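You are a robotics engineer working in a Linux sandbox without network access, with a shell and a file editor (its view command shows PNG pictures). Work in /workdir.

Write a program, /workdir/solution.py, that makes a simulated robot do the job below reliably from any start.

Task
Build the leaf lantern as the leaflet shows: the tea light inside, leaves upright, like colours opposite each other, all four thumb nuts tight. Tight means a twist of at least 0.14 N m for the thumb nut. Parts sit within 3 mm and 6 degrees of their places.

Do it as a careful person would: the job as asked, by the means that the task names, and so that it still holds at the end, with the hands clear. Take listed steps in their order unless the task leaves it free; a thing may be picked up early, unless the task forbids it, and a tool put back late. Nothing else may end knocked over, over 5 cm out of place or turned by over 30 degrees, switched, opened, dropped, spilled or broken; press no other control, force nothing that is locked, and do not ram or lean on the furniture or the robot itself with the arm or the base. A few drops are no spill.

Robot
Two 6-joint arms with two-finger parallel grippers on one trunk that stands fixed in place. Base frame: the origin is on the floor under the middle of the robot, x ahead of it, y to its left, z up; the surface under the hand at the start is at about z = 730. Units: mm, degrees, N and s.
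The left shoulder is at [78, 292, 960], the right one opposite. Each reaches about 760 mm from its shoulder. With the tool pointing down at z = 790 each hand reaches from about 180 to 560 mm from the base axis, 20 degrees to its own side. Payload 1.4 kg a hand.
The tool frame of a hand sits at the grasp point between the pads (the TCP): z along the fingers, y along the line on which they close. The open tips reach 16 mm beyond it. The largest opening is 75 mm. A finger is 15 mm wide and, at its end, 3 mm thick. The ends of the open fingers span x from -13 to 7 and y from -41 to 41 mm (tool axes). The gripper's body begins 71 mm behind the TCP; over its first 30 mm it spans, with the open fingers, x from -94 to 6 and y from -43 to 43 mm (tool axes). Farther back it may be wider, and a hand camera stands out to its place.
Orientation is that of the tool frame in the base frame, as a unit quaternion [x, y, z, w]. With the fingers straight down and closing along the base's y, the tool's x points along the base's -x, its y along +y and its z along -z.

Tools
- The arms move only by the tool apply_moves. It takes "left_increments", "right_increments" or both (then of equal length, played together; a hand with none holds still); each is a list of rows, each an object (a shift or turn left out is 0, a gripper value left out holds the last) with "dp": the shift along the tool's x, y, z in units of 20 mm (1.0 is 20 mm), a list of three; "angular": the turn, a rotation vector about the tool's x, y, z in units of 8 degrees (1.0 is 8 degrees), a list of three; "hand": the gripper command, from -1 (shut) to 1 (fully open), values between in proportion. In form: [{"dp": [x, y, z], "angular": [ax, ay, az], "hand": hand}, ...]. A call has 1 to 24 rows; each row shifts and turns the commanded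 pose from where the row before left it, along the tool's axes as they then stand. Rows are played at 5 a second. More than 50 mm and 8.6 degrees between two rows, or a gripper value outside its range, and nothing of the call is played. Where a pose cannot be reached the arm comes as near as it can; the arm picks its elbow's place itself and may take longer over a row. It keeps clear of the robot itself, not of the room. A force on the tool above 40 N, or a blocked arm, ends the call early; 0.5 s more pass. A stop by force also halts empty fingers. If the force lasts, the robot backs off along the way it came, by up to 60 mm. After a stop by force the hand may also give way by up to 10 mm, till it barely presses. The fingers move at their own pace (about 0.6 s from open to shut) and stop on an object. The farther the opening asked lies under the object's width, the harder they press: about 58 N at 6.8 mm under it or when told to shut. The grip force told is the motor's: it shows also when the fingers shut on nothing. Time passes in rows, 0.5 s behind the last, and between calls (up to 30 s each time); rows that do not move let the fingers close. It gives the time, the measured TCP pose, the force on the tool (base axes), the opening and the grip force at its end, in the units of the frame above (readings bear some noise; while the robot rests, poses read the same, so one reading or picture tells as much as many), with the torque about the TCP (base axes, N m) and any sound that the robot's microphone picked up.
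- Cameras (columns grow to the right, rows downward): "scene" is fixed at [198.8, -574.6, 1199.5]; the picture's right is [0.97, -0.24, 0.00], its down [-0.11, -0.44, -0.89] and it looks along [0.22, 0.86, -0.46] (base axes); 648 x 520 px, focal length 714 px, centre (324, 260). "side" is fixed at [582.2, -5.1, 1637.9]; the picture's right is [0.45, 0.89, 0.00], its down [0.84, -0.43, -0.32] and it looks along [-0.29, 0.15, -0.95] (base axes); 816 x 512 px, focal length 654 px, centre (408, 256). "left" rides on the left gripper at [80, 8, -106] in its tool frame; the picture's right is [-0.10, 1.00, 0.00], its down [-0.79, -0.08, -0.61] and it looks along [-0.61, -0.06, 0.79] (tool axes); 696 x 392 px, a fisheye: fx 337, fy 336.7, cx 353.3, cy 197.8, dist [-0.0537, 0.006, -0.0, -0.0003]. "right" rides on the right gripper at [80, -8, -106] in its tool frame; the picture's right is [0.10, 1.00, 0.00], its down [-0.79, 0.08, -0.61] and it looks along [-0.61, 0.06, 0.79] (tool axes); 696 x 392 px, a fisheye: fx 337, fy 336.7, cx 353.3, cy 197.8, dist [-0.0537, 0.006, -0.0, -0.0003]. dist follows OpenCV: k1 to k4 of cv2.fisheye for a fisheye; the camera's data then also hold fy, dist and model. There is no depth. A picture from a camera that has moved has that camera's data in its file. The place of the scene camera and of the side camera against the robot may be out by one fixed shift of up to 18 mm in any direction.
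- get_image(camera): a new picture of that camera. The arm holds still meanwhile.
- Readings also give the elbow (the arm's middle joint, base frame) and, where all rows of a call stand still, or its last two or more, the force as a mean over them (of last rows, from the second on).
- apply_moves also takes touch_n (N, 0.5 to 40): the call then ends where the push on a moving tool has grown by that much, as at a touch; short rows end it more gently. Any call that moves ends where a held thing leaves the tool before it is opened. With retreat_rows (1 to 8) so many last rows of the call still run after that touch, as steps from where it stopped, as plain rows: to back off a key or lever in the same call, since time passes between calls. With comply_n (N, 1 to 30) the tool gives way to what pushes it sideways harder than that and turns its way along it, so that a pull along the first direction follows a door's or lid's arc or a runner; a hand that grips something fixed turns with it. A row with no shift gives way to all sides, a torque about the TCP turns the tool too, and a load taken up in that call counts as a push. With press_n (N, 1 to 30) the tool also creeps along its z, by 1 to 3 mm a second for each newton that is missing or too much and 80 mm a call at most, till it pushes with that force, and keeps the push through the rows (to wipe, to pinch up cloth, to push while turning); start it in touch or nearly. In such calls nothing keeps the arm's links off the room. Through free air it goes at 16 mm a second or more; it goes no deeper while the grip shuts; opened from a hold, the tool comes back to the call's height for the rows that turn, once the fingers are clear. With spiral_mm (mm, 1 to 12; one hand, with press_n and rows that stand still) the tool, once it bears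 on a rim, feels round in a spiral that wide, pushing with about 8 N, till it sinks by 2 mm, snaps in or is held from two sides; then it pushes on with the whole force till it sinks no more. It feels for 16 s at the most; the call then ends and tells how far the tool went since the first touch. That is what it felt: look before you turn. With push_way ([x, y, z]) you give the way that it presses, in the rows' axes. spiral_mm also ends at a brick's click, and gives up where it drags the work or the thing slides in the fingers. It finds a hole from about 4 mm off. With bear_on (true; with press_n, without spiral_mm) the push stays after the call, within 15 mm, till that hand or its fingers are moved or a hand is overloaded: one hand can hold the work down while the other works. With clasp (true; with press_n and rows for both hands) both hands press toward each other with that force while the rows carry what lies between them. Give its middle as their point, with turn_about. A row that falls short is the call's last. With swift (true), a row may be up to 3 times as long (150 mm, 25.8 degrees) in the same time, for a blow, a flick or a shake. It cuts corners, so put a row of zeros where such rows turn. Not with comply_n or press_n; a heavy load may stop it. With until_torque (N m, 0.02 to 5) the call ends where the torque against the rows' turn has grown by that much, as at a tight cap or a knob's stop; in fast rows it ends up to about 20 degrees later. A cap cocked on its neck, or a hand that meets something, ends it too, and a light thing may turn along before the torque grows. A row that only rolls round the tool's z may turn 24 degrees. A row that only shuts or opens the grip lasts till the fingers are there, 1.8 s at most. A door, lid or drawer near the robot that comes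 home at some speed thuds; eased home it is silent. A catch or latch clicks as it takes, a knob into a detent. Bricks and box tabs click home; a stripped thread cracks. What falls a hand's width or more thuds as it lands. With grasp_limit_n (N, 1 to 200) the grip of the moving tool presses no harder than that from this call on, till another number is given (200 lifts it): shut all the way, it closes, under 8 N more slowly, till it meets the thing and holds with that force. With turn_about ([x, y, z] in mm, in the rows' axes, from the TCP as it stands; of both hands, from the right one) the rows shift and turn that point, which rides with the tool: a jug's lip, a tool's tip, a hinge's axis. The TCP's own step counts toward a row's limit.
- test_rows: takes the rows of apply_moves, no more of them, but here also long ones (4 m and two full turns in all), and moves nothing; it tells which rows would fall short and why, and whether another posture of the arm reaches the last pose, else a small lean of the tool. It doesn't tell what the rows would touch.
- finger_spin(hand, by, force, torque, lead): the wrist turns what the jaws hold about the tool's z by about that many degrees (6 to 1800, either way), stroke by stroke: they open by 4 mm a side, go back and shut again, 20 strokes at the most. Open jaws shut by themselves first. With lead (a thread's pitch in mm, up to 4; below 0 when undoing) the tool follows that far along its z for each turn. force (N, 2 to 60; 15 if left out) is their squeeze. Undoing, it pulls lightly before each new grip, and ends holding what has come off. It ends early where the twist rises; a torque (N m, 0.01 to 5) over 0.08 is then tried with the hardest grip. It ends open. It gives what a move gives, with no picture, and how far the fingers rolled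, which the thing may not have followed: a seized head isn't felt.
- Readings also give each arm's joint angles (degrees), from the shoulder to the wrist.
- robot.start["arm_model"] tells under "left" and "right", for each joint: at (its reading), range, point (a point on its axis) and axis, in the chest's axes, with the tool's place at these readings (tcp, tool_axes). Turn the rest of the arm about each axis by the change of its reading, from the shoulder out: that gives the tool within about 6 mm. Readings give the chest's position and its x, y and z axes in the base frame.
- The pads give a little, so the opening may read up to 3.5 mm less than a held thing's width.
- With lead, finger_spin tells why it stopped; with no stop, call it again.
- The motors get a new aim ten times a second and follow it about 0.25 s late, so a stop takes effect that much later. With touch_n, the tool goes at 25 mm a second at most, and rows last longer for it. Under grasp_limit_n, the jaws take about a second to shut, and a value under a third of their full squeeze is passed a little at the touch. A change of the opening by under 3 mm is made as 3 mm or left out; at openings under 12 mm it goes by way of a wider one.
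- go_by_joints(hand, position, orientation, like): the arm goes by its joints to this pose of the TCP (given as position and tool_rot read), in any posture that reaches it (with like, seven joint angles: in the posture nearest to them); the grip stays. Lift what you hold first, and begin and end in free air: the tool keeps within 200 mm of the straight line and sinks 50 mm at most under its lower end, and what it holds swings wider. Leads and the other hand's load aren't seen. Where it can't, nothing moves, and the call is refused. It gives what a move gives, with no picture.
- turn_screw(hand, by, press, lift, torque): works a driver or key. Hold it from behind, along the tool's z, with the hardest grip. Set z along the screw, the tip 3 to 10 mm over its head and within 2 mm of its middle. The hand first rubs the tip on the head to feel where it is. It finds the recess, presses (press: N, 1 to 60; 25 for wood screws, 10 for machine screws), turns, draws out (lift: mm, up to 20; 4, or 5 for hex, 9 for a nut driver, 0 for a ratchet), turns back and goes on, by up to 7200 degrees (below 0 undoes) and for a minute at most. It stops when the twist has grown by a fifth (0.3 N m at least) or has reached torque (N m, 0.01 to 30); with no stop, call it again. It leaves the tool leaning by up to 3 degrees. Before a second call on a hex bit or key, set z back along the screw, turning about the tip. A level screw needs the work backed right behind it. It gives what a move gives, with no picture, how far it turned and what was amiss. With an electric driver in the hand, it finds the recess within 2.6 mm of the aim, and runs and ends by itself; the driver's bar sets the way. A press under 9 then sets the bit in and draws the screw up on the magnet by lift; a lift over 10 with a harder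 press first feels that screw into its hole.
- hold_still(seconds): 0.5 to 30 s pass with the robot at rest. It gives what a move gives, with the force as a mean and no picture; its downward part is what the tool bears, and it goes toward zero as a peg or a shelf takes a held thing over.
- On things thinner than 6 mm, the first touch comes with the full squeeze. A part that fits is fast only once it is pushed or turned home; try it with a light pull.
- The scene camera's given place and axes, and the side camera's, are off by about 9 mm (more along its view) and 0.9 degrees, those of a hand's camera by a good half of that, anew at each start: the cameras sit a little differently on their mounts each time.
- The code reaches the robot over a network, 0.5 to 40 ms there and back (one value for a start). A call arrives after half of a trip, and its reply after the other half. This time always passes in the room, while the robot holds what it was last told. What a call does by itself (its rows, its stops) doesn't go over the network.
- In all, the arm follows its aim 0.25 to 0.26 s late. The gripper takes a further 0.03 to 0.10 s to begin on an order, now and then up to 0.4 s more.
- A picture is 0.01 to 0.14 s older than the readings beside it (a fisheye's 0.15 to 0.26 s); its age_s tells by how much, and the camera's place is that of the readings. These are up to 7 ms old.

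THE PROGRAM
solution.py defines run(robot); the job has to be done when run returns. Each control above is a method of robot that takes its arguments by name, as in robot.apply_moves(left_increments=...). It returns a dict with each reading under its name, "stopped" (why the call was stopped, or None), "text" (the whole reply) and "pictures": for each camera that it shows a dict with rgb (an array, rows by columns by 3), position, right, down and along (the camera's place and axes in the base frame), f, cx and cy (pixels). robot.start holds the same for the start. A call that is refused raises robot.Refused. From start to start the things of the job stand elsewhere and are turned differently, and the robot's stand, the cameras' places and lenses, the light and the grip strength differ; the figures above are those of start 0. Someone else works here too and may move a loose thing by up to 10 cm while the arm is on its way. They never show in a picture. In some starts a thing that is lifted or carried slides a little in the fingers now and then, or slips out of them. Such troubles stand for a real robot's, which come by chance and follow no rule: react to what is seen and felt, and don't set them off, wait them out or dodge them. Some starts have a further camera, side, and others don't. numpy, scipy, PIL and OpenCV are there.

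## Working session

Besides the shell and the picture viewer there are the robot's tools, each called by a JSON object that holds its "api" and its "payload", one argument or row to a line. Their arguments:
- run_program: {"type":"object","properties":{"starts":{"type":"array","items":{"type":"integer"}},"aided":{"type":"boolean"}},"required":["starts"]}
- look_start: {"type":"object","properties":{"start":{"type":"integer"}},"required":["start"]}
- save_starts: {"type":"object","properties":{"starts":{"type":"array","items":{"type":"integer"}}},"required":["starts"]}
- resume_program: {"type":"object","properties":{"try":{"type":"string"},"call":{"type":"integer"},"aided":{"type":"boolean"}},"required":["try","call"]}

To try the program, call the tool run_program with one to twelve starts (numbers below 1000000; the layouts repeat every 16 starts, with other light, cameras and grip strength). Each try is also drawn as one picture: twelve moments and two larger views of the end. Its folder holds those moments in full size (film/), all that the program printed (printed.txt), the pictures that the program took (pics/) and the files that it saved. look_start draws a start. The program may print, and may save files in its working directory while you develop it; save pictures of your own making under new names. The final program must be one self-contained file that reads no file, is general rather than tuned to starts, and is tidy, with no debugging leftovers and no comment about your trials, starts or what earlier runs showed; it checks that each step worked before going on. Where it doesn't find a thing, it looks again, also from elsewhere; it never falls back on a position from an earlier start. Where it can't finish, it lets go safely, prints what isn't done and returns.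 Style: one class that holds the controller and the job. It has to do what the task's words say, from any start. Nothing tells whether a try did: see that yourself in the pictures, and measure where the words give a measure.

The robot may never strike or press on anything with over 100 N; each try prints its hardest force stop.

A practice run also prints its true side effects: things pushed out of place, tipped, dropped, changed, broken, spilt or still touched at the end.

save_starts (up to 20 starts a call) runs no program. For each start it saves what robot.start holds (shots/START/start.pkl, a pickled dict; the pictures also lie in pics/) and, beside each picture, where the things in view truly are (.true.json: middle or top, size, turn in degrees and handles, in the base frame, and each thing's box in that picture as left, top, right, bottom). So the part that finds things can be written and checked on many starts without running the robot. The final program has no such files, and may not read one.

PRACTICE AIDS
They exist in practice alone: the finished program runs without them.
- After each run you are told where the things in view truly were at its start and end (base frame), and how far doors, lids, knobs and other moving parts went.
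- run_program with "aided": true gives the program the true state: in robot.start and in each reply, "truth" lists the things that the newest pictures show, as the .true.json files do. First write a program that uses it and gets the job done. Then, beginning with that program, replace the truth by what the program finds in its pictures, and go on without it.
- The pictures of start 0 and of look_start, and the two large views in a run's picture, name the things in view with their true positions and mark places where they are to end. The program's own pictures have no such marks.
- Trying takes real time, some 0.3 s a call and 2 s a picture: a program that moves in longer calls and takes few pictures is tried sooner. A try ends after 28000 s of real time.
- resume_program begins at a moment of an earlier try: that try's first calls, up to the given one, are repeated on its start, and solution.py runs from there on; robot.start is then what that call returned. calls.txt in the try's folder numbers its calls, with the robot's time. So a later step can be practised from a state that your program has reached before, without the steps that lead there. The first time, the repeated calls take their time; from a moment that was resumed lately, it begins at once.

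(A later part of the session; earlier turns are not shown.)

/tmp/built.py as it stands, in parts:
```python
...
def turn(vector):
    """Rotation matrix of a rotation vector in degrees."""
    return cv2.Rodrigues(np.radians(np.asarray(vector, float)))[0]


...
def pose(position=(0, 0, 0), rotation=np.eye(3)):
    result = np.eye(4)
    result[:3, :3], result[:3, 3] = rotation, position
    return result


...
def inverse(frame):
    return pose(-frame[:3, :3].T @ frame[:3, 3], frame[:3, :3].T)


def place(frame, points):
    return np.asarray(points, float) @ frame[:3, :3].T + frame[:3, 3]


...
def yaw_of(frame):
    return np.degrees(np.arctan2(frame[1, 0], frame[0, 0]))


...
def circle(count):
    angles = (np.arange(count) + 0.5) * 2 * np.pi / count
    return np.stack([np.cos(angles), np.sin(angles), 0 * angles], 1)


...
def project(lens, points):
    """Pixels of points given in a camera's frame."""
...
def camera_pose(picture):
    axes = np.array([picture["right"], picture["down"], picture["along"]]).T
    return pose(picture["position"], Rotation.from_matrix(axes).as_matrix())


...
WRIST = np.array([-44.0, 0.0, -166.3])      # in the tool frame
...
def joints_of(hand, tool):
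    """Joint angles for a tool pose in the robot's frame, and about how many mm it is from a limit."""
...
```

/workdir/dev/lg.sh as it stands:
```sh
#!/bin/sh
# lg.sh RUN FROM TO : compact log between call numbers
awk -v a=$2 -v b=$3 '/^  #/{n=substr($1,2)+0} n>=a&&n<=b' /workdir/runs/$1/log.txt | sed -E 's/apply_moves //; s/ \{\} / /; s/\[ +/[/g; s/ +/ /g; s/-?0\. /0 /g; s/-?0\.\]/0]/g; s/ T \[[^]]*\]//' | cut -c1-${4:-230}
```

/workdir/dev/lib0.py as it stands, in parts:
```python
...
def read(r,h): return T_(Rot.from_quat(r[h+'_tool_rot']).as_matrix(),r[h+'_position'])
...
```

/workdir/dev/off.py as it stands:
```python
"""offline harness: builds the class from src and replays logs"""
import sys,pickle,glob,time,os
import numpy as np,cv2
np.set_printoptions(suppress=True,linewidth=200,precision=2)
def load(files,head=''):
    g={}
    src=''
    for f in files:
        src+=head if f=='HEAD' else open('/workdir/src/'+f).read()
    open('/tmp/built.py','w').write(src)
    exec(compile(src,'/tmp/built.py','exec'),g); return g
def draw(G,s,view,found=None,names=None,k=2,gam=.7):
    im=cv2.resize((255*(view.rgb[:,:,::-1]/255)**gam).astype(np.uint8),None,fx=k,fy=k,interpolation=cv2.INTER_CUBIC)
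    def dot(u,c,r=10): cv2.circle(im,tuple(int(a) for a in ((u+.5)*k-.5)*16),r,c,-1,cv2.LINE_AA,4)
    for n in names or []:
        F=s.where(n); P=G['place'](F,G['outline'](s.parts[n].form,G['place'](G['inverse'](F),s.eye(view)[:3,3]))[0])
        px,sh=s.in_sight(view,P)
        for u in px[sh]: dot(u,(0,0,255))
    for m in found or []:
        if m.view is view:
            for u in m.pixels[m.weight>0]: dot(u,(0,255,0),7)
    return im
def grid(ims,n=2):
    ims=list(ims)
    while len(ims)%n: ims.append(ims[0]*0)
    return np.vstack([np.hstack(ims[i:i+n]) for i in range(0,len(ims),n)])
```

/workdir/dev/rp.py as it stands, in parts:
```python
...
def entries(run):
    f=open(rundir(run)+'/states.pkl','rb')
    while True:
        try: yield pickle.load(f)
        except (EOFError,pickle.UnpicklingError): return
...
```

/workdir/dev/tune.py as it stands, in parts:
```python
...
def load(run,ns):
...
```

View /workdir/runs/027_start47/film.png

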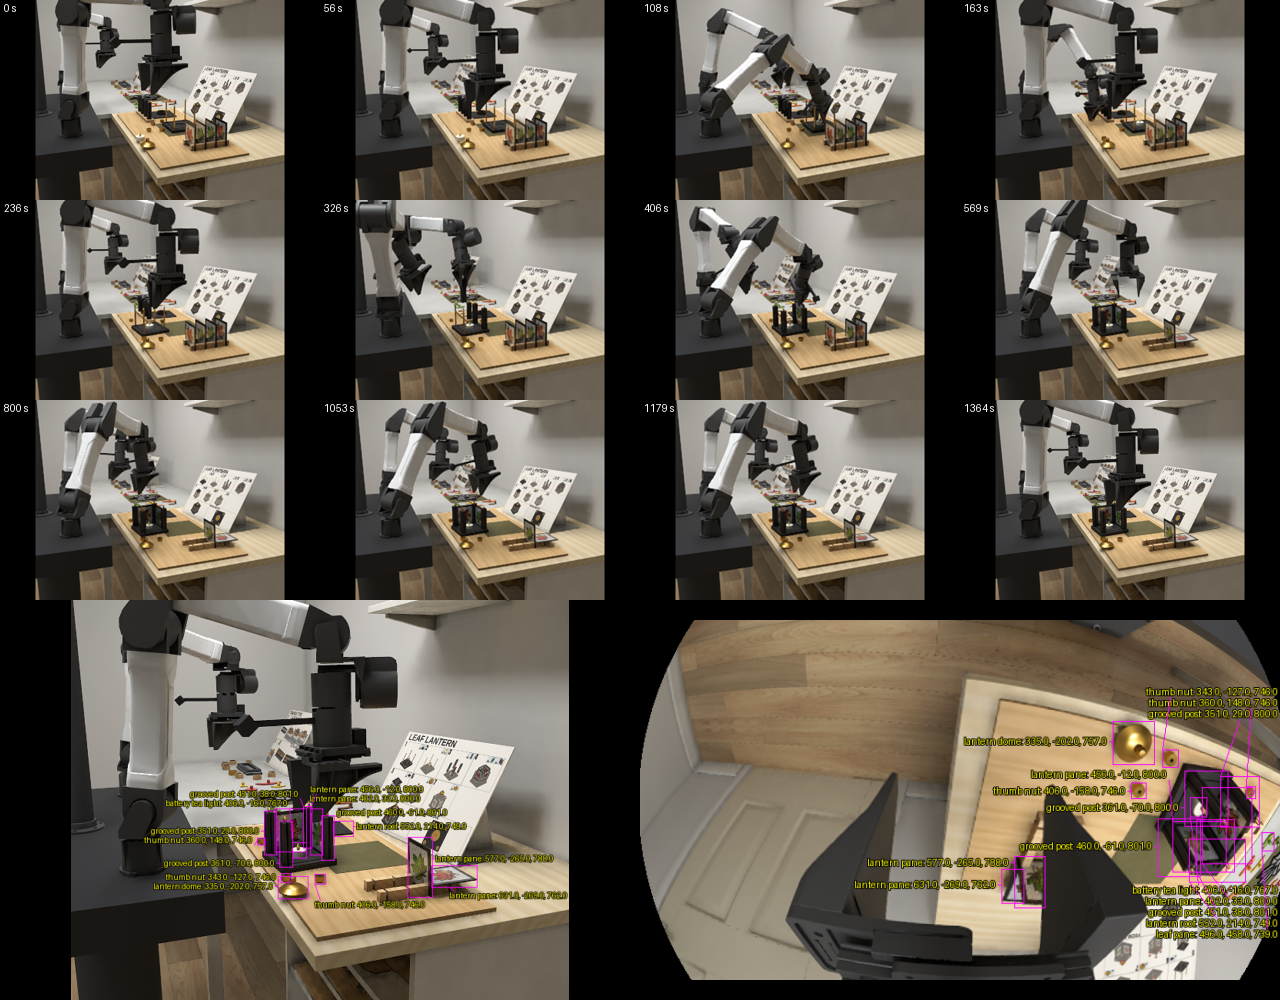

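```bash
cd /workdir; cat dev/l2.sh dev/nl.sh; sh dev/l2.sh 027_start47 470 481 pane2,pane3 260; echo;  sh dev/l2.sh 027_start12 528 539 pane2,pane3 260
```

```text
#!/bin/sh
# l2.sh RUN FROM TO NAME : log with only that part and the base
sh /workdir/dev/lg.sh $1 $2 $3 1500 | grep -v -E '^<< plan |line_up' | python -c "
import sys,re
for l in sys.stdin:
    l=l.rstrip()
    if ' look ' in l:
        p=l.split('| '); m=re.findall(r\"'(\w)\w*', (\d+)\",p[0]); l=' L'+','.join(a+b for a,b in m)+' '+re.search(r'board \S+',p[0]).group(0)[6:]+' '+' '.join(q.strip() for q in p[1:] if q.split()[0] in '$4'.split(','))
    l=re.sub(r' t \S+','',l); l=re.sub(r\"\{'stops so far[^}]*\}\",'',l)
    print(l[:${5:-170}])
"
#!/bin/sh
# compact nut log: nl.sh RUN FROM TO
sh /workdir/dev/lg.sh $1 $2 $3 1500 | python -c "
import sys,re
out=[];last=''
for l in sys.stdin:
    if l.startswith(' #'): last=l
    elif ' stroke ' in l:
        m=re.search(r'\((.*)\) felt \[(.*)\] left (\S+)',l); a=[float(x) for x in re.findall(r'-?\d+\.?\d*',m.group(1).replace('float64',''))]
        F=eval(re.search(r'F (\[[^]]*\])',last).group(1))
        out.append('%s%.0f:%s(%.0f,%.0f)'%('\n'+last.split()[0]+' L'+m.group(3)+' w'+re.search(r' w (\S+)',last).group(1)+' ' if new else '',a[0]-a[1],m.group(2).split()[-1].replace('0.','.'),(F[0]**2+F[1]**2)**.5,F[2])); new=False
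    elif ' look ' in l:
        new=True; m=re.search(r'\| base (\S+) \[([^]]*)\]',l)
        if m:
            v=[float(x) for x in m.group(2).split()]
            if max(abs(v[0]),abs(v[1]),abs(v[5]))>1 or float(m.group(1).split('/')[0])<.6: out.append('[base %s %.0f %.0f %.0fdeg]'%(m.group(1),v[0],v[1],v[5]))
    elif re.search('MARK|TROUB|plan_stroke|regain.*True',l): out.append('\n'+l.strip()[:110]); new=True
print(*out)
"
 #471 right 17 w 22.0 F [-0.9, -0.5, -0.6]
 Lr472 0.92 pane3 0.78/97 [0.96 0.5 0.03 0.5 0.01 0.15]
 #473 right 2 w 22.0 F [0.5, -0.1, 0.2]
 Lr474 0.95 pane3 0.82/100 [-0.27 -0.07 -0.01 -0.02 -0.01 -0.06]
 #475 right 3 w 22.0 F [-2.5, -0.7, 0.3]
 Lr476 0.97 pane3 0.84/101 [0.29 0.05 0 0.06 0 0.05]
 #477 right 2 w 22.0 F [-4.6, -0.6, 0.0]
 #478 right 2 w 22.0 F [4.1, 0.1, -0.4]
 #479 right 1 {'grasp_limit_n': 8} w 6.2 F [-3.0, -1.1, 0.8]
 #480 right 7 w 0.0 F [2.9, -0.4, 0.2] stopped in row 7 (right hand): the held thing left the tool; the commanded pose is now the measured one
>> lose pane3 slipped out of the fingers
!! TROUBLE 480 the pane slipped out of the fingers
>> recover
>> back_off left
 #481 right 1 w 13.9 F [0.7, 0.4, -0.3]
>> back_off right
>> install [pane0 pane3] seat<[0 -50 11.] z[0 0 1.] yaw 0>
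>> search pane3
>> travel right <[17.94 -234.96 165. ] z[0.21 0 -0.98] yaw 180> 75

 #529 left 8 w 74.9 F [1.5, -0.9, 0.3]
>> pick right pane3 <[-1.81 2.2 96.39] z[0.26 -0.31 -0.91] yaw -175>
>> travel right <[124.01 -236.61 128.22] z[0.35 0.26 -0.9 ] yaw -85> 22
 #530 right 17 w 22.0 F [0.2, 0.0, 0.8]
 Lr531 1.00 pane3 0.80/84 [0.9 0.75 0.02 0.54 -0.01 0.19]
 #532 right 2 w 22.0 F [-2.4, -0.2, -0.6]
 Lr533 0.97 pane3 0.80/88 [-0.09 -0.11 -0.01 0.03 0 0 ]
 #534 right 3 w 22.0 F [-2.8, -0.1, 1.0]
 Lr535 1.00 pane3 0.81/94 [-0.53 -0.08 0 0 0 -0.01]
 #536 right 2 w 22.0 F [-1.9, 0.3, -0.6]
 #537 right 1 {'grasp_limit_n': 8} w 6.5 F [-1.6, 0.5, 1.4]
 #538 right 7 w 0.0 F [1.9, 0.1, 0.1] stopped in row 7 (right hand): the held thing left the tool; the commanded pose is now the measured one
>> lose pane3 slipped out of the fingers
!! TROUBLE 538 the pane slipped out of the fingers
>> recover
>> back_off left
 #539 right 1 w 14.0 F [1.4, -1.0, 0.3]
>> back_off right
>> install [pane0 pane3] seat<[-50 0 11.] z[0 0 1.] yaw 90>
>> search pane3
>> travel right <[19.39 -234.37 165. ] z[0.21 0 -0.98] yaw 180> 75
```

```bash
cd /workdir/runs; for f in $(grep -l "grasp_limit_n': 8}" */log.txt); do r=${f%/log.txt}; awk -v r=$r '/^>> pick/{p=$0} /grasp_limit_n.: 8}/{k=4; match(p,/z\[[^]]*\]/); printf "\n%s %s", r, substr(p,RSTART,RLENGTH)} /^  #/&&k>0{k--; match($0,/ w [0-9.]*/); w=substr($0,RSTART,RLENGTH); match($0,/F \[[^]]*\]/); printf " | %s%s %s", $1, w, substr($0,RSTART+2,RLENGTH-2)}' $f; done; echo; grep -h "slipped" 021_start*/printed.txt | grep -o "\[![0-9]* [a-z ]*slipped" 
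```

```text
021_start21 z[ 0.26 -0.15 -0.95] | #466 w 3.8 [-1.3, -0.6, 0.9] | #467 w 2.8 [-0.1, 0.4, -0.5] | #468 w 2.0 [2.4, 0.8, 0.3] | #470 w 2.0 [-0.3, -1.7, -1.2]
027_start12 z[ 0.26 -0.15 -0.95] | #496 w 5.8 [0.3, -0.3, 2.9] | #497 w 2.9 [0.4, 0.1, 0.0] | #498 w 2.2 [2.4, 0.3, -0.5] | #500 w 2.2 [-1.6, -0.3, -0.9]
027_start12 z[ 0.26 -0.31 -0.91] | #537 w 6.5 [-1.6, 0.5, 1.4] | #538 w 0.0 [1.9, 0.1, 0.1] | #539 w 14.0 [1.4, -1.0, 0.3] | #540 w 74.9 [2.4, 0.2, -0.1]
027_start43 z[-0.26 -0.28 -0.92] | #481 w 5.0 [-0.2, 0.2, 3.5] | #482 w 2.6 [-0.3, 0.0, -0.6] | #483 w 2.6 [-1.6, -0.9, -1.4] | #486 w 2.6 [1.5, 1.8, 0.4]
027_start43 z[-0.26 -0.12 -0.96] | #524 w 2.6 [-0.6, -0.4, 1.2] | #525 w 2.6 [1.6, -0.1, -1.1] | #526 w 2.6 [2.1, -0.9, -0.7] | #528 w 2.6 [-0.4, 0.3, -0.3]
027_start47 z[ 0.26 -0.28 -0.92] | #479 w 6.2 [-3.0, -1.1, 0.8] | #480 w 0.0 [2.9, -0.4, 0.2] | #481 w 13.9 [0.7, 0.4, -0.3] | #482 w 75.0 [0.4, 0.1, 0.3]
[!207 the post slipped
[!90 the thumb nut slipped
[!245 the post slipped
```

```bash
cd /workdir; sh dev/nl.sh 027_start34 1017 1290 | cut -c1-260
```

```text
== MARK 1017 faste t=1192 
<< plan_strokes nut3 {cost=27.39 name=nut3 hand=right grip=<[-3.5 0 21.61] z[0.5 0 -0.87] yaw 180> first=150 l 
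#1029 L0.29/5.53 w20.5 11:-.01(2,3) 11:.01(3,3) 11:-.01(3,0) 11:.01(1,0) 11:-.01(2,1) 11:.03(3,1) 11:.00(2,1) 11:-.02(3,-1) 11:.05(2,-1) 11:.00(0,-4) 11:-.01(3,-2) 11:.02(2,-2) 11:.01(2,3) 11:.04(3,4) 11:.00(1,2) 11:-.01(2,1) 11:-.01(1,0) 11:.00(2,2) 11:-.01(2
#1064 L0.00/6.28 w19.4 11:-.01(3,2) 11:.00(2,1) 11:.04(3,2) 11:.06(2,2) 11:.09(1,0) 11:.07(1,0) 11:.10(0,0) 11:.10(1,-1) 11:.08(2,-3) 11:.08(2,-2) 11:.08(2,-1) 11:.10(2,-2) 11:.09(2,2) 11:.11(2,3) 11:.14(1,3) 11:.42(2,-0) [base 0.83/59 -0 0 -1deg] 
== MARK 1089 faste t=1289 
<< plan_strokes nut1 {cost=24.36 name=nut1 hand=left grip=<[-3.5 0 21.61] z[0.5 0 -0.87] yaw 180> first=45 las 
#1100 L0.12/5.53 w20.2 11:-.01(0,4) 11:-.03(0,5) 11:.03(1,4) 11:-.01(1,7) 11:.02(2,1) 11:-.03(3,2) 11:.01(2,2) 11:.01(1,4) 11:.07(1,4) 11:.02(2,2) 11:-.01(2,2) 11:-.01(3,1) 11:.02(2,6) 11:-.01(1,6) 11:.05(0,2) 11:.06(0,4) 11:.02(1,6) 11:.05(3,2) 11:.07(3,3) 11
#1135 L0.00/6.28 w19.6 11:.06(1,4) 11:.09(1,6) 11:.40(2,2) [base 0.80/10 1 1 -2deg] 
== MARK 1142 faste t=1360 
<< plan_strokes nut0 {cost=43.06 name=nut0 hand=right grip=<[-2.39 0 21.6 ] z[0.34 0 -0.94] yaw 180> first=135 [base 0.92/11 -1 -1 0deg] 
#1158 L0.63/5.53 w20.2 11:-.04(3,1) 11:.02(2,4) 11:-.02(3,4) 11:.01(3,3) 11:-.07(2,2) 11:-.04(3,4) 11:.00(3,1) 11:.01(3,1) [base 0.74/15 1 1 0deg] 
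#1178 L0.35/5.78 w19.4 11:.00(2,2) 11:.02(1,0) 11:.01(3,2) 11:-.02(1,2) 11:-.03(3,3) 11:.01(1,1) 11:.04(3,2) 11:.06(3,-1) [base 0.63/16 1 0 0deg] 
#1196 L0.10/6.03 w19.4 11:-.01(2,4) 11:.07(3,6) 11:.02(3,2) 11:.04(0,0) 11:.01(3,3) 11:.00(2,1) 11:.00(4,2) 11:-.01(2,-0) 
#1215 L0.00/6.28 w19.4 11:.00(0,2) 11:-.01(1,1) 11:.04(4,3) 11:-.03(1,1) 11:.01(4,1) 11:.01(3,2) 11:.03(3,2) 11:.06(4,-1) 
#1234 L0.00/6.53 w19.4 11:.03(3,2) 11:.07(1,1) 11:.10(3,2) 11:.09(2,-0) 11:.09(2,2) 11:.11(3,2) 11:.12(3,2) 11:.15(4,2) 
#1252 L0.00/6.78 w19.6 11:.11(4,1) 11:.17(1,0) 11:.14(2,0) 11:.17(1,0) 11:.14(2,3) 11:.22(2,4) 3:.18(3,3) 11:.20(3,2) 3:.22(3,3) 3:.52(2,1) 
== MARK 1270 faste t=1519 
<< plan_strokes nut2 {cost=30.95 name=nut2 hand=left grip=<[-3.5 0 21.61] z[0.5 0 -0.87] yaw 180> first=30 las 
!! TROUBLE 1279 the right hand is far from its work 
<< plan_strokes nut2 {cost=31.14 name=nut2 hand=left grip=<[-3.5 0 21.61] z[0.5 0 -0.87] yaw 180> first=30 las 
!! TROUBLE 1286 the right hand is far from its work 
<< plan_strokes nut2 {cost=31.19 name=nut2 hand=left grip=<[-3.5 0 21.61] z[0.5 0 -0.87] yaw 180> first=30 las
```

```bash
cd /workdir; sh dev/l2.sh 027_start34 1268 1287 base,roof,nut2 230; grep -n "look" runs/027_start34/log.txt | grep -o -E "\('(left|right)', [0-9]+\)|base [0-9.]+/[0-9]+ \[[^]]*\]" | paste -sd' ' | sed 's/  */ /g' | python -c "
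import sys,re
t=sys.stdin.read()
for m in re.finditer(r'(\d+)\) base (\S+) \[([^]]*)\]',t):
    v=[float(x) for x in m.group(3).split()]
    if int(m.group(1))>560 and (abs(v[5])>1.5 or abs(v[0])+abs(v[1])>3): print(m.group(1),m.group(2),v)
"
```

```text
 #1268 left 3 w 0.0 F [0.2, 0.5, 0.0]
>> back_off right
 #1269 right 3 w 33.9 F [-0.9, 0.2, -0.5]
 Lr1270 0.99 roof 0.72/162 [0.02 0.11 0.12 -0.11 -0.04 0.13] nut2 0.88/57 [-0.02 0.01 -0.05 0 0 0 ]
== MARK 1270 faste t=1519
>> install [nut0 nut1 nut2 nut3] seat<[-50 -50 122.6] z[0 0 1.] yaw 0>
<< offset nut0 [99.81 100.38 -6.1 ] 0.0s
<< offset nut1 [-0.4 100.18 -6.11] 0.0s
<< offset nut2 [-0.23 0.1 -5.01] 0.0s
>> run_down nut2
>> tighten nut2
<< plan_strokes nut2 {cost=30.95 name=nut2 hand=left grip=<[-3.5 0 21.61] z[0.5 0 -0.87] yaw 180> first=30 last=-60 pin=<[19.34 -44.42 137.12] z[0.08 -0.15 -0.99] yaw 115>} 1.3s
>> travel right <[-160.66 -387.05 231.88] z[-0.06 0.01 -1. ] yaw 180> clearance=-inf
 #1271 right 20 w 33.9 F [1.1, -0.8, -0.3]
>> travel left <[-108.17 -43.9 165.4 ] z[0.5 -0.04 -0.87] yaw 175> 34
 #1272 left 8 w 34.1 F [0.2, -0.5, 0.9]
>> travel right <[19.34 -44.42 157.12] z[0.08 -0.15 -0.99] yaw 115> 0 clearance=4
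>> travel left <[-160.4 447.93 231.64] z[-0.01 0.02 -1. ] yaw 179> clearance=-inf
 #1273 left 24 w 34.1 F [2.1, 1.1, 1.1]
 #1274 left 3 w 34.1 F [-0.3, -0.7, -0.2]
 #1275 right 19 w 0.0 F [1.9, 1.3, 1.0]
>> travel left <[-108.17 -43.9 165.4 ] z[0.5 -0.04 -0.87] yaw 175> 34 clearance=4
>> travel right <[-160.33 -387.45 232.18] z[-0.05 0.01 -1. ] yaw 180> clearance=-inf
 #1276 right 19 w 0.0 F [-2.3, 0.7, -0.8]
 #1277 left 24 w 34.1 F [1.0, -0.8, 0.9]
 #1278 left 3 w 34.1 F [-0.5, 1.6, -1.0]
>> pin_down right <[19.34 -44.42 137.12] z[0.08 -0.15 -0.99] yaw 115>
 Lr1279 0.97 roof 0.74/121 [-0.21 0.09 -0.11 0.27 0.1 -0.03] base 0.98/56 [-0.2 0.29 0.2 -0.11 0.14 0.11] nut2 0.84/41 [-0.01 0.02 0.03 0 0 0 ]
!! TROUBLE 1279 the right hand is far from its work
>> recover
>> back_off left
>> back_off right
>> install [nut0 nut1 nut2 nut3] seat<[-50 -50 122.6] z[0 0 1.] yaw 0>
<< offset nut0 [99.8 100.38 -6.16] 0.0s
<< offset nut1 [-0.4 100.18 -6.16] 0.0s
<< offset nut2 [-0.25 0.09 -4.99] 0.0s
>> run_down nut2
>> tighten nut2
<< plan_strokes nut2 {cost=31.14 name=nut2 hand=left grip=<[-3.5 0 21.61] z[0.5 0 -0.87] yaw 180> first=30 last=-60 pin=<[19.78 -43.95 137.15] z[0.07 -0.15 -0.99] yaw 115>} 1.4s
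>> travel left <[-107.72 -43.68 165.82] z[0.5 -0.04 -0.87] yaw 175> 34
>> travel right <[19.78 -43.95 157.15] z[0.07 -0.15 -0.99] yaw 115> 0 clearance=4
>> travel left <[-160.39 447.91 231.65] z[-0.01 0.02 -1. ] yaw 179> clearance=-inf
 #1280 left 24 w 34.1 F [0.8, -0.4, 0.7]
 #1281 left 4 w 34.1 F [1.2, 0.3, -0.1]
 #1282 right 19 w 0.0 F [-0.6, -0.9, 0.0]
>> travel left <[-107.72 -43.68 165.82] z[0.5 -0.04 -0.87] yaw 175> 34 clearance=4
>> travel right <[-159.56 -387.5 232.11] z[-0.05 0.01 -1. ] yaw 180> clearance=-inf
 #1283 right 19 w 0.0 F [0.0, -1.0, -0.1]
 #1284 left 24 w 34.1 F [0.3, -1.1, -0.2]
 #1285 left 3 w 34.1 F [-2.0, 2.6, -0.5]
>> pin_down right <[19.78 -43.95 137.15] z[0.07 -0.15 -0.99] yaw 115>
 Lr1286 0.97 roof 0.74/123 [-0.06 -0.02 -0.07 -0.04 0 -0.03] base 1.00/56 [-0.21 0.12 0.07 0.02 0 0.01] nut2 0.81/46 [-0.01 0.01 -0.11 0 0 0 ]
!! TROUBLE 1286 the right hand is far from its work
>> recover
>> back_off left
>> back_off right
>> install [nut0 nut1 nut2 nut3] seat<[-50 -50 122.6] z[0 0 1.] yaw 0>
<< offset nut0 [99.79 100.38 -6.26] 0.0s
<< offset nut1 [-0.41 100.18 -6.22] 0.0s
<< offset nut2 [-0.27 0.09 -5.1 ] 0.0s
>> run_down nut2
>> tighten nut2
<< plan_strokes nut2 {cost=31.19 name=nut2 hand=left grip=<[-3.5 0 21.61] z[0.5 0 -0.87] yaw 180> first=30 last=-60 pin=<[19.66 -43.77 137.22] z[0.07 -0.15 -0.99] yaw 115>} 1.3s
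>> travel left <[-107.84 -43.52 165.88] z[0.5 -0.04 -0.87] yaw 175> 34
>> travel right <[19.66 -43.77 157.22] z[0.07 -0.15 -0.99] yaw 115> 0 clearance=4
>> travel left <[-160.38 447.9 231.65] z[-0.01 0.02 -1. ] yaw 179> clearance=-inf
 #1287 left 24 w 34.1 F [2.8, 0.7, 0.4]
639 0.88/112 [1.34, -2.14, -0.02, 0.12, -0.06, -1.83]
659 0.82/111 [1.94, -1.29, 0.03, -0.0, 0.06, -0.95]
666 0.78/112 [1.58, -1.73, -0.07, 0.02, 0.03, -0.76]
675 0.97/104 [2.46, -0.97, 0.27, 0.09, 0.07, -1.5]
861 0.95/40 [2.08, 0.49, -0.14, -0.32, 0.53, -1.89]
869 0.55/40 [2.38, 0.91, -0.02, -0.04, -0.04, -2.25]
1061 1.00/70 [1.42, -1.59, 0.04, 0.06, 0.15, -0.7]
1142 0.80/10 [1.06, 0.91, 0.15, -0.3, 0.27, -1.67]
```

```bash
cd /workdir/dev; python rp.py 027_start34 ../v/a.png 1085 1140 1155 1268 1276 1283
```

```text
(no output)
```

View /workdir/v/a.png

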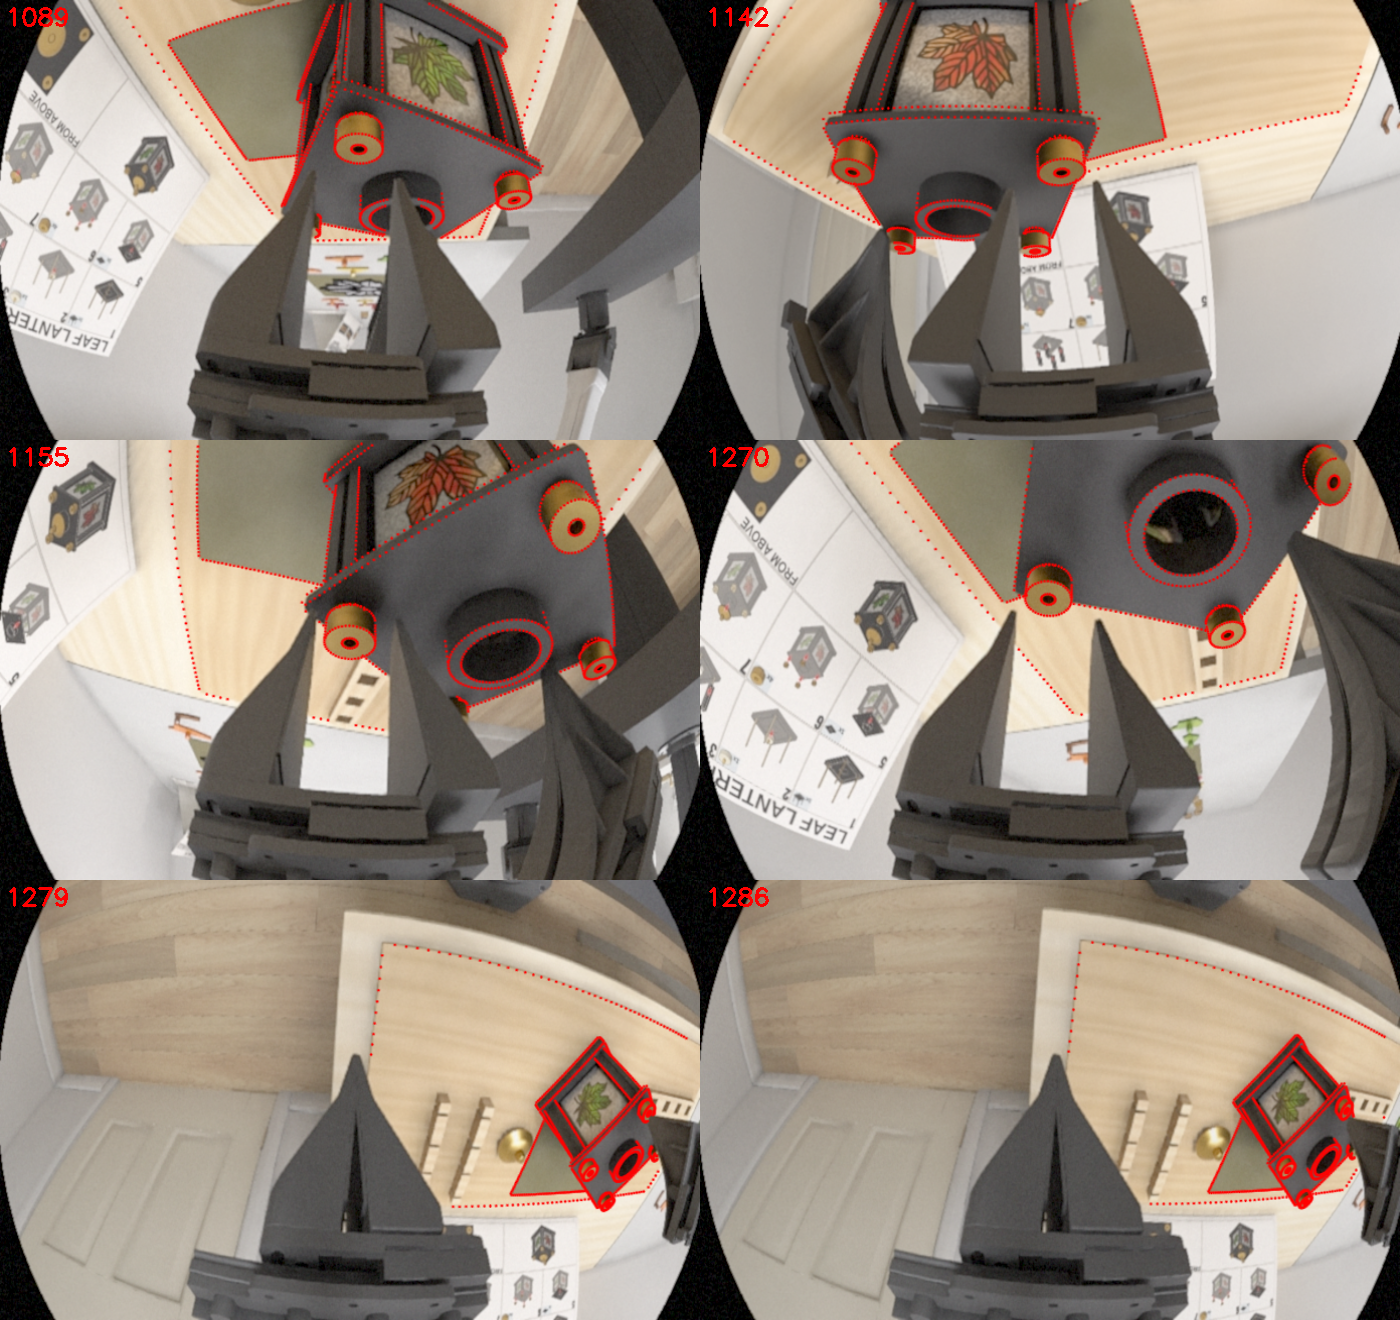

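```bash
cd /workdir/dev; cat > t3.py <<'E'
from rp import *
for R in sorted(glob.glob('/workdir/runs/%s*'%sys.argv[1])):
    run=os.path.basename(R); o=[]
    for d in entries(run):
        if d['tag']=='mark' and 'roof' in d['state']['parts'] and d['state']['parts']['roof']['parent']=='base':
            b=d['state']['parts']['base']['local']; o.append('%.0f,%.0f/%.0f'%(b[0,3],b[1,3],yaw_of(b)))
    if o: print(run[4:],*o[:10],sep='  ')
E
python t3.py 027; cd ..; sh dev/l2.sh 027_start41 1309 1331 base,roof 200
```

```text
start14  42,-67/-4  42,-72/-6  39,-66/-6  48,-28/4  50,-27/5  52,-29/5  54,-29/4  55,-26/4  56,-26/4  55,-1/0
start32  29,-103/3  37,-116/16  40,-113/13  38,-101/10  36,-114/0  36,-120/-4  36,-119/-5  38,-116/-6  39,-117/-8  56,-0/0
start34  -60,-10/-6  -49,-26/-17  -48,-25/-18  -37,-28/-27  -43,-28/-29  -43,-30/-31  -39,-29/-33  -35,-31/-35  -35,-31/-35
start38  56,0/-0  62,-6/6  65,-5/5  83,8/-6  82,2/-2  85,-3/-2  85,-2/-2  88,-0/-3  90,-2/-4  56,1/-0
start39  33,-100/1  36,-106/-2  36,-103/1  37,-90/8  38,-95/3  39,-98/2  39,-96/1  41,-95/-0  40,-94/-4  55,0/0
start40  -67,-69/-3  -64,-68/-6  -67,-66/-7  -66,-63/-8  -71,-69/-3  -81,-79/-8  -81,-77/-14  -76,-75/-20  -81,-79/-29  56,0/0
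start41  24,-106/3  24,-109/5  21,-105/-0  21,-103/0  21,-105/1  22,-109/-3  23,-109/-3  25,-107/-5  23,-108/-8  54,1/0
start42  -59,-108/-1  -56,-112/2  -65,-109/-16  -67,-99/-36  -67,-97/-40  -67,-97/-52  -63,-91/-64  -64,-93/-77  -58,-84/-96  55,1/-0
start43  -93,37/-8  -88,29/-6  -89,29/-6  -87,26/-9  -91,24/-9  -99,17/-18  -99,17/-19  -98,19/-19  -102,21/-31  54,-0/0
start45  55,0/0  59,-3/2  59,-0/-0  57,19/1  53,19/-1  52,15/-4  55,16/-4  58,17/-5  57,19/-7  55,-1/-0
 #1310 right 16 w 34.1 F [1.2, -0.5, 1.3]
>> travel left <[22.02 -108.24 172.19] z[0.27 -0.19 -0.94] yaw 142> 70
 #1311 left 19 w 70.2 F [-1.9, 0.7, -0.5]
 Ll1312 0.98 base 1.00/18 [-0.44 -1.34 0.26 0.16 -0.05 -0.23] roof 0.77/201 [-0.11 -0.25 0.15 -0.22 0.02 0.14]
 #1313 left 2 w 70.2 F [3.4, -2.3, 0.8]
 Ll1314 0.97 base 1.00/10 [0.01 -0.91 -0.19 0.06 -0.17 0.11] roof 0.74/161 [0.01 0.1 -0.08 0.08 0.01 0 ]
 #1315 left 3 w 70.2 F [-1.6, 1.4, -0.4]
 Ll1316 1.00 base 0.86/14 [-0.16 0.38 0.06 -0.05 0.18 -0.12] roof 0.78/159 [-0.08 0.05 0.11 -0.07 0.04 -0.01]
 #1317 left 1 {'grasp_limit_n': 200} w 50.7 F [1.4, -1.8, 0.9]
 Ll1318 0.99 base 1.00/14 [-0.17 0 0.08 0.07 -0.05 0.05] roof 0.74/145 [-0.02 0.04 0 0.15 -0.03 0.03]
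 #1319 left 3 w 50.7 F [-1.8, 2.6, -6.7]
 Ll1320 0.99 base 1.00/14 [0.12 -0.2 0.03 -0.1 -0.05 -0.01] roof 0.73/146 [0 0.03 -0.02 0.06 0.01 0 ]
 #1321 left 7 w 50.7 F [2.2, -1.3, -6.3]
 Ll1322 1.00 base 1.00/14 [0.32 -0.33 -0.02 -0.14 -0.14 -0.02] roof 0.73/145 [0.03 0.01 -0.02 0.07 -0.03 0.01]
 #1323 left 6 w 50.7 F [2.6, -1.6, -5.2]
 Ll1324 1.00 base 1.00/14 [0.01 -0.01 0.02 -0.01 -0.01 0 ] roof 0.71/145 [-0.03 0.01 0.01 0.01 0 -0.08]
 #1325 left 6 w 50.7 F [0.0, -1.0, -7.4]
 Ll1326 0.99 base 1.00/14 [0.01 0.02 0 0.02 0.01 0 ] roof 0.72/145 [0.04 -0.03 -0.06 -0.01 -0.01 0.06]
 #1327 left 2 w 50.7 F [2.2, -1.6, -5.9]
>> bar left <[53.38 0.92 140.58] z[0.3 -0.17 -0.94] yaw 150> is held up by something
!! TROUBLE 1327 the left hand is held up by something
>> recover
>> back_off right
>> carry_lantern <[55. 0 1.] z[0 0 1.] yaw 0>
>> pick left base <[-1.62 0.92 135.58] z[0.3 -0.17 -0.94] yaw 150>
 #1328 left 2 w 50.7 F [-1.9, 0.1, -6.3]
 Ll1329 1.00 base 1.00/14 [0.01 -0.03 0 -0.01 -0.01 0 ] roof 0.76/143 [-0.01 -0.06 0 -0.02 -0.01 0.05]
 #1330 left 2 w 50.7 F [0.1, 0.6, -6.6]
>> bar left <[53.38 0.91 140.59] z[0.3 -0.17 -0.94] yaw 150> is held up by something
!! TROUBLE 1330 the left hand is held up by something
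>> recover
>> back_off right
>> carry_lantern <[55. 0 1.] z[0 0 1.] yaw 0>
!! TROUBLE 1330 no hand can move the lantern
>> recover
>> back_off right
>> carry_lantern <[55. 0 1.] z[0 0 1.] yaw 0>
!! TROUBLE 1330 no hand can move the lantern
>> recover
>> back_off right
>> carry_lantern <[55. 0 1.] z[0 0 1.] yaw 0>
!! TROUBLE 1330 no hand can move the lantern
>> recover
>> back_off right
>> carry_lantern <[55. 0 1.] z[0 0 1.] yaw 0>
!! TROUBLE 1330 no hand can move the lantern
>> recover
>> back_off right
>> carry_lantern <[55. 0 1.] z[0 0 1.] yaw 0>
!! TROUBLE 1330 no hand can move the lantern
>> recover
>> back_off right
>> carry_lantern <[55. 0 1.] z[0 0 1.] yaw 0>
!! TROUBLE 1330 no hand can move the lantern
>> let_go left base seat<[0 0 0] z[0 0 1.] yaw 0>
 #1331 left 1 w 65.8 F [0.7, -0.3, -0.4]
>> back_off left
```

```bash
cd /workdir; sh dev/l2.sh 027_start38 53 116 light 190 | grep -v -E "back_off|recover|install|fetch|lookout" | head -90
```

```text
 #54 right 23 w 41.0 F [-1.9, 0.9, -0.3]
>> travel left <[-126.02 52.57 67.61] z[-0.32 0.38 -0.87] yaw 130> 52
 #55 left 24 w 52.0 F [-1.8, 2.8, 0.5]
 #56 left 1 w 52.0 F [-1.1, 2.6, 0.4]
 Ll57 0.96 light 0.97/57 [1.57 -1.89 -0.01 0 0 0.48]
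 #58 left 2 w 52.0 F [-0.5, 0.0, 0.4]
 Ll59 0.92 light 0.99/58 [0.39 0.11 0 0 0 0 ]
 #60 left 3 w 52.0 F [-0.2, 2.0, 0.4]
 Ll61 0.96 light 0.96/58 [-0.19 -0.1 0 0 0 0.08]
 #62 left 2 w 52.0 F [-0.6, -0.3, 1.0]
 #63 left 1 {'grasp_limit_n': 200} w 35.1 F [-2.2, 3.3, 1.4]
 Ll64 0.89 light 0.92/53 [0.08 0.07 0 0 0 0 ]
 #65 left 5 w 35.1 F [0.1, -1.1, -0.9]
 Ll66 0.97 light 0.87/54 [-0.31 0.49 -0.74 0.37 0.97 0.07]
>> insert left light seat<[-112.7 86.3 0 ] z[0 0 1.] yaw -35>
>> travel left <[-111.08 83.84 77.51] z[-0.31 0.37 -0.88] yaw 130>
 #67 left 3 w 35.1 F [1.0, -1.9, -0.3]
 Ll68 0.92 light 0.95/53 [-0.16 0.01 -0.11 0.19 0.68 0.01]
 #69 left 3 w 35.1 F [1.7, -2.9, 1.2] stopped in row 3 (left hand): the arm was blocked (forearm on something outside); the commanded pose is now the measured one {'the left forearm leant on
>> bar left <[-109.27 83.25 24.47] z[-0.3 0.36 -0.88] yaw 130> did not get there: stopped in row 3 (left hand): the arm was blocked (forearm on
!! TROUBLE 69 the left hand did not get there: stopped in row 3 (left hand): the arm was blocked (forearm on something outside); the commanded pose is now the measured one
 #70 left 3 w 35.1 F [-0.6, -0.7, 0.3] {'the left forearm leant on something, up to 5 N': '', 'stops so far': 1}
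>> set_aside light seat<[0 0 12.] z[0 0 1.] yaw 0>
<< plan_aside light [{cost=0.69 name=light hand=left grip=<[2.63 -1.03 22.65] z[-0.46 0.12 -0.88] yaw 165> end=<[15.3 118.3 0 ] z[0 0 1.] yaw 25> goal=<[18.12 118.47 22.65] z[-0.47 -0.08 -0.
>> pick left light <[2.63 -1.03 22.65] z[-0.46 0.12 -0.88] yaw 165>
>> insert left light seat<[15.3 118.3 0 ] z[0 0 1.] yaw -35>
>> travel left <[18.12 118.48 77.65] z[-0.47 -0.08 -0.88] yaw -170>
 #71 left 14 w 35.1 F [0.4, 0.6, 0.5] 
 Ll72 1.00 light 0.93/53 [0.34 -0.09 0.46 -0.2 -1.01 0.03]
 #73 left 3 w 35.1 F [0.2, 0.4, -0.3] 
 #74 left 2 w 35.1 F [1.0, -0.5, -1.3] 
 Ll75 0.99 light 0.94/53 [0.14 -0.05 0.42 -0.14 -0.52 0 ]
<< offset light [-0.29 1.36 1.99] 0.0s
 #76 left 3 w 35.1 F [-0.3, 0.9, 0.3] 
 Ll77 0.99 light 0.96/53 [0.03 -0.01 0.06 -0.06 -0.2 -0.01]
<< offset light [-0.42 1.32 0.12] 0.0s
<< offset light [-0.42 1.32 0.12] 0.0s
<< offset light [-0.42 1.32 0.12] 0.0s
<< offset light [-0.42 1.32 0.12] 0.0s
<< offset light [-0.42 1.32 0.12] 0.0s
<< offset light [-0.42 1.32 0.12] 0.0s
<< offset light [-0.42 1.32 0.12] 0.0s
<< offset light [-0.42 1.32 0.12] 0.0s
>> let_go left light seat<[15.3 118.3 0 ] z[0 0 1.] yaw 25>
 #78 left 1 w 41.0 F [-0.9, 0.3, 0.0] 
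 #79 left 3 w 41.0 F [2.6, -0.5, -0.4] 
 Ll80 0.99 light 0.93/58 [-0.38 -0.15 0 0 0 0 ]
>> travel right <[-79.38 -134.53 197.53] z[0.35 0.35 -0.87] yaw -135> 75
 #81 right 11 w 75.1 F [0.1, -1.0, -0.7] 
>> pick left light <[-2.09 2.09 22.67] z[0.3 -0.3 -0.91] yaw 135>
>> travel left <[11.82 120.34 67.67] z[0.4 -0.15 -0.91] yaw 160> 52
 #82 left 13 w 52.0 F [0.3, -0.2, 0.6] 
 Ll83 1.00 
<< regain light False 0.1s
 Ll83 1.00 
>> lose light is not where it was
!! TROUBLE 83 the tea light is not where it was
>> search light
>> travel left <[-55.4 119.32 165. ] z[0 0 -1.] yaw 180> 75
 #84 left 11 w 75.1 F [-1.1, 1.6, -0.1] 
 Ll85 0.97 
>> travel left <[2.44 188.26 165. ] z[0 0 -1.] yaw 100> 75
 #86 left 15 w 75.1 F [-1.2, -0.2, 0.7] 
 Ll87 0.98 
>> travel right <[-18.4 -67.79 165. ] z[0.08 0.46 -0.88] yaw -100> 75
 #88 right 6 w 75.1 F [-1.2, -0.3, -0.4] 
 Lr89 0.99 
>> travel left <[-39.03 164.31 165. ] z[0 0 -1.] yaw 140> 75
 #90 left 7 w 75.1 F [1.6, -1.2, 0.6] 
 Ll91 0.97 
<< locate light True 5.2s
>> travel right <[-79.32 -134.86 197.52] z[0.35 0.35 -0.87] yaw -135> 75
 #92 right 6 w 75.1 F [1.3, 0.9, -0.1] 
>> pick left light <[-1.48 2.56 22.67] z[0.21 -0.37 -0.91] yaw 120>
>> travel left <[12.09 120.37 67.72] z[0.38 -0.18 -0.91] yaw 155> 52
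 #93 left 7 w 52.0 F [-1.6, -0.2, 0.1] 
 Ll94 0.95 
<< regain light False 0.1s
 Ll94 0.95 
>> lose light is not where it was
!! TROUBLE 94 the tea light is not where it was
>> search light
>> travel left <[-55.24 119.09 165. ] z[0 0 -1.] yaw 180> 75
 #95 left 11 w 75.1 F [0.9, -0.1, 0.1] 
 Ll96 0.97 
>> travel left <[2.6 188.03 165. ] z[0 0 -1.] yaw 100> 75
 #97 left 15 w 75.1 F [-0.3, 0.1, -1.0] 
 Ll98 0.98 
>> travel right <[-18.24 -68.02 165. ] z[0.08 0.46 -0.88] yaw -100> 75
 #99 right 6 w 75.1 F [-2.6, -0.7, -0.3] 
```

```bash
cd /workdir/dev; python rp.py 027_start38 ../v/a.png 66 68 82 93
```

```text
(no output)
```

View /workdir/v/a.png

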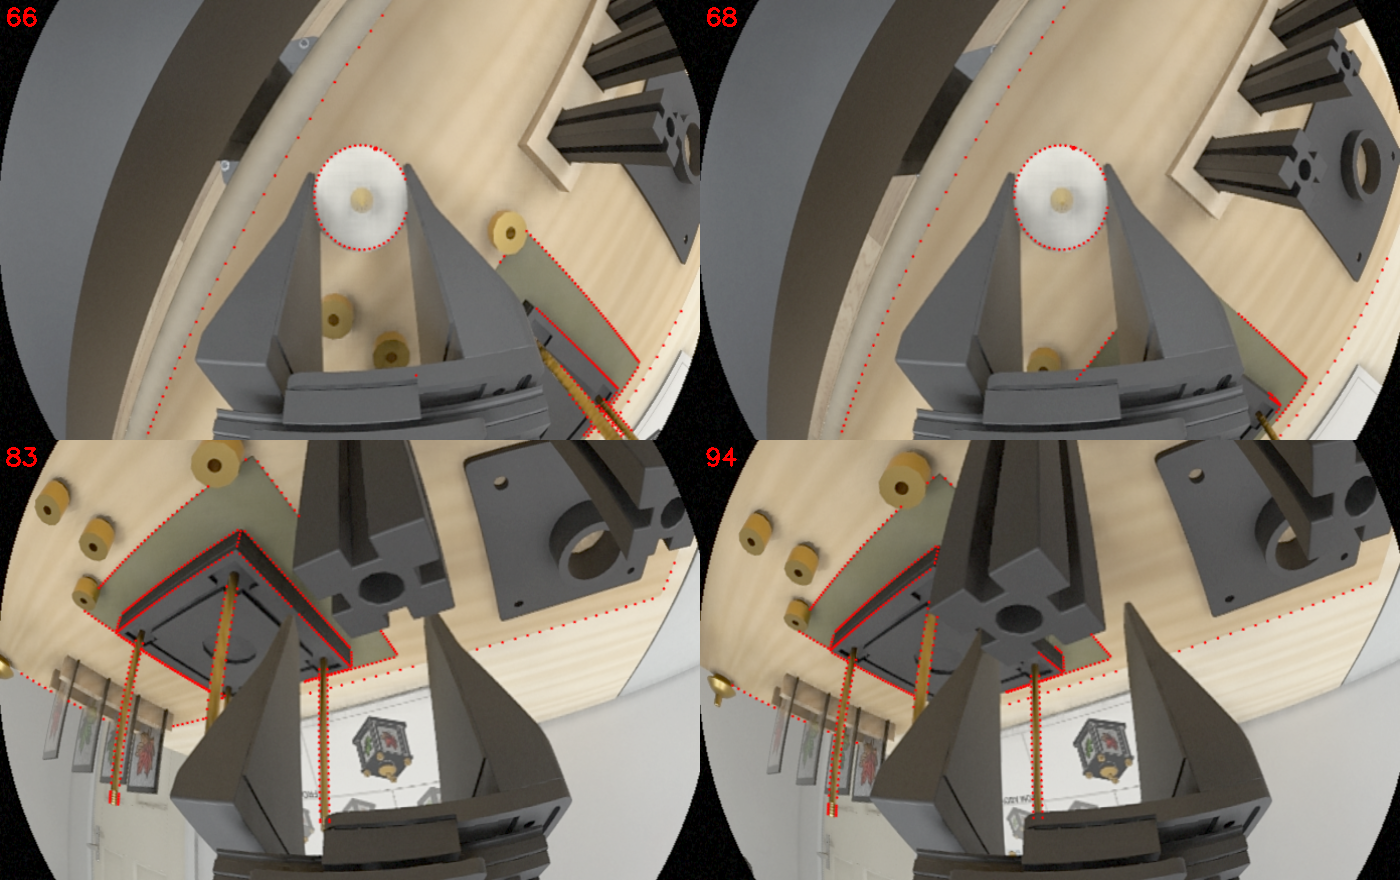

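```bash
cd /workdir/dev; cat > t4.py <<'E'
from rp import *
ims=[]
for L in (0,3):
    st=pickle.load(open(f'/workdir/shots/{L}/start.pkl','rb')); p=st['pictures']['scene']; k=3
    im=cv2.resize(p['rgb'][:,:,::-1],None,fx=k,fy=k,interpolation=cv2.INTER_CUBIC); im=(255*(im/255.)**.6).astype(np.uint8)
    T=pose(st['right_position'],Rotation.from_quat(st['right_tool_rot']).as_matrix()); a=joints_of('right',T)[0]
    W=T@pose(WRIST,turn(-Z*a[5]))
    for pts,c in ((place(W,[[x,0,z] for x in range(-100,101,20) for z in range(-60,61,20)]),(0,0,255)),(place(W,[[0,0,0]]),(0,255,0))):
        for u in project(p,place(inverse(camera_pose(p)),pts)): cv2.circle(im,tuple(((u+.5)*k).astype(int)),2,c,-1)
    u=(project(p,place(inverse(camera_pose(p)),W[:3,3]))+.5)*k
    ims.append(cv2.getRectSubPix(im,(700,640),(float(u[0]),float(u[1]+100))))
cv2.imwrite('../v/a.png',np.hstack(ims))
E
python t4.py; cd ..; for a in "34 858 875" "39 878 892" "32 985 1000"; do set -- $a; sh dev/l2.sh 027_start$1 $2 $3 base,roof,nut0,nut1,nut2,nut3 330 | grep -B7 "lose nut" | sed 's/ 0 0 0 \]/]/g'; echo; done
```

```text
 #864 right 1 {'grasp_limit_n': 200} w 19.6 F [-2.4, -0.8, 0.5]
 #865 right 19 {'swift': True} w 19.6 F [4.0, 2.9, 1.7]
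 stroke nut0 (135.0, -45.0) felt [0.02] left 1.89/3.67
 #866 right 1 w 19.6 F [2.6, 2.5, -1.4]
 #867 right 1 w 33.4 F [2.7, 1.6, 0.7]
 #868 right 15 {'swift': True} w 33.4 F [0.9, 1.0, 0.8]
 Lr869 1.00 nut0 0.38/68 [-0.02 0.01 -0.02] base 0.55/40 [2.38 0.91 -0.02 -0.04 -0.04 -2.25] roof 0.71/219 [0.47 0.47 0.01 0.04 -0.01 -0.48] nut3 0.88/67 [-0.01 -0.01 0.04]
>> lose nut0 is not on its rod

 #883 left 1 {'grasp_limit_n': 200} w 20.7 F [0.9, 0.2, 1.7]
 #884 left 19 {'swift': True} w 20.7 F [1.5, -1.6, 1.3]
 stroke nut0 (60.0, -120.0) felt [0.00] left 1.96/4.17
 #885 left 1 w 20.7 F [2.9, -1.9, 0.8]
 #886 left 1 w 33.7 F [-0.9, 1.0, 0.0]
 #887 left 15 {'swift': True} w 33.7 F [1.9, -1.2, -0.1]
 Ll888 0.93 nut0 0.41/66 [0 0.01 0.2] roof 0.82/109 [0.27 0.41 -0.09 0.04 0.02 0.34] nut1 0.25/20 [0.01 0 0.07] nut2 0.83/66 [0 0.01 0.04]
>> lose nut0 is not on its rod

 stroke nut0 (52.5, 41.25, 2.0) felt [-0.03] left 0.00/5.97
 #993 right 4 {'swift': True} w 19.3 F [1.9, -1.6, -1.0]
 stroke nut0 (41.25, 30.0, 2.0) felt [0.00] left 0.00/6.00
 #994 right 1 w 19.3 F [1.0, -0.7, 0.5]
 #995 right 1 w 34.3 F [-1.1, -0.3, -0.7]
 #996 right 9 {'swift': True} w 34.3 F [-2.6, -0.7, -0.5]
 Lr997 1.00 nut0 0.33/75 [-0.02 0.03 0.11] base 0.94/70 [0.15 -2.44 -0.12 -0.01 0.11 -1.11] roof 0.69/154 [-0.43 -0.31 0.03 -0.14 -0.01 -0.43] nut1 0.97/29 [-0.01 0 -0.29] nut2 0.91/70 [-0.04 -0.01 0.33] nut3 0.92/28 [-0.01 -0.01 0.01]
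>> lose nut0 is not on its rod
```

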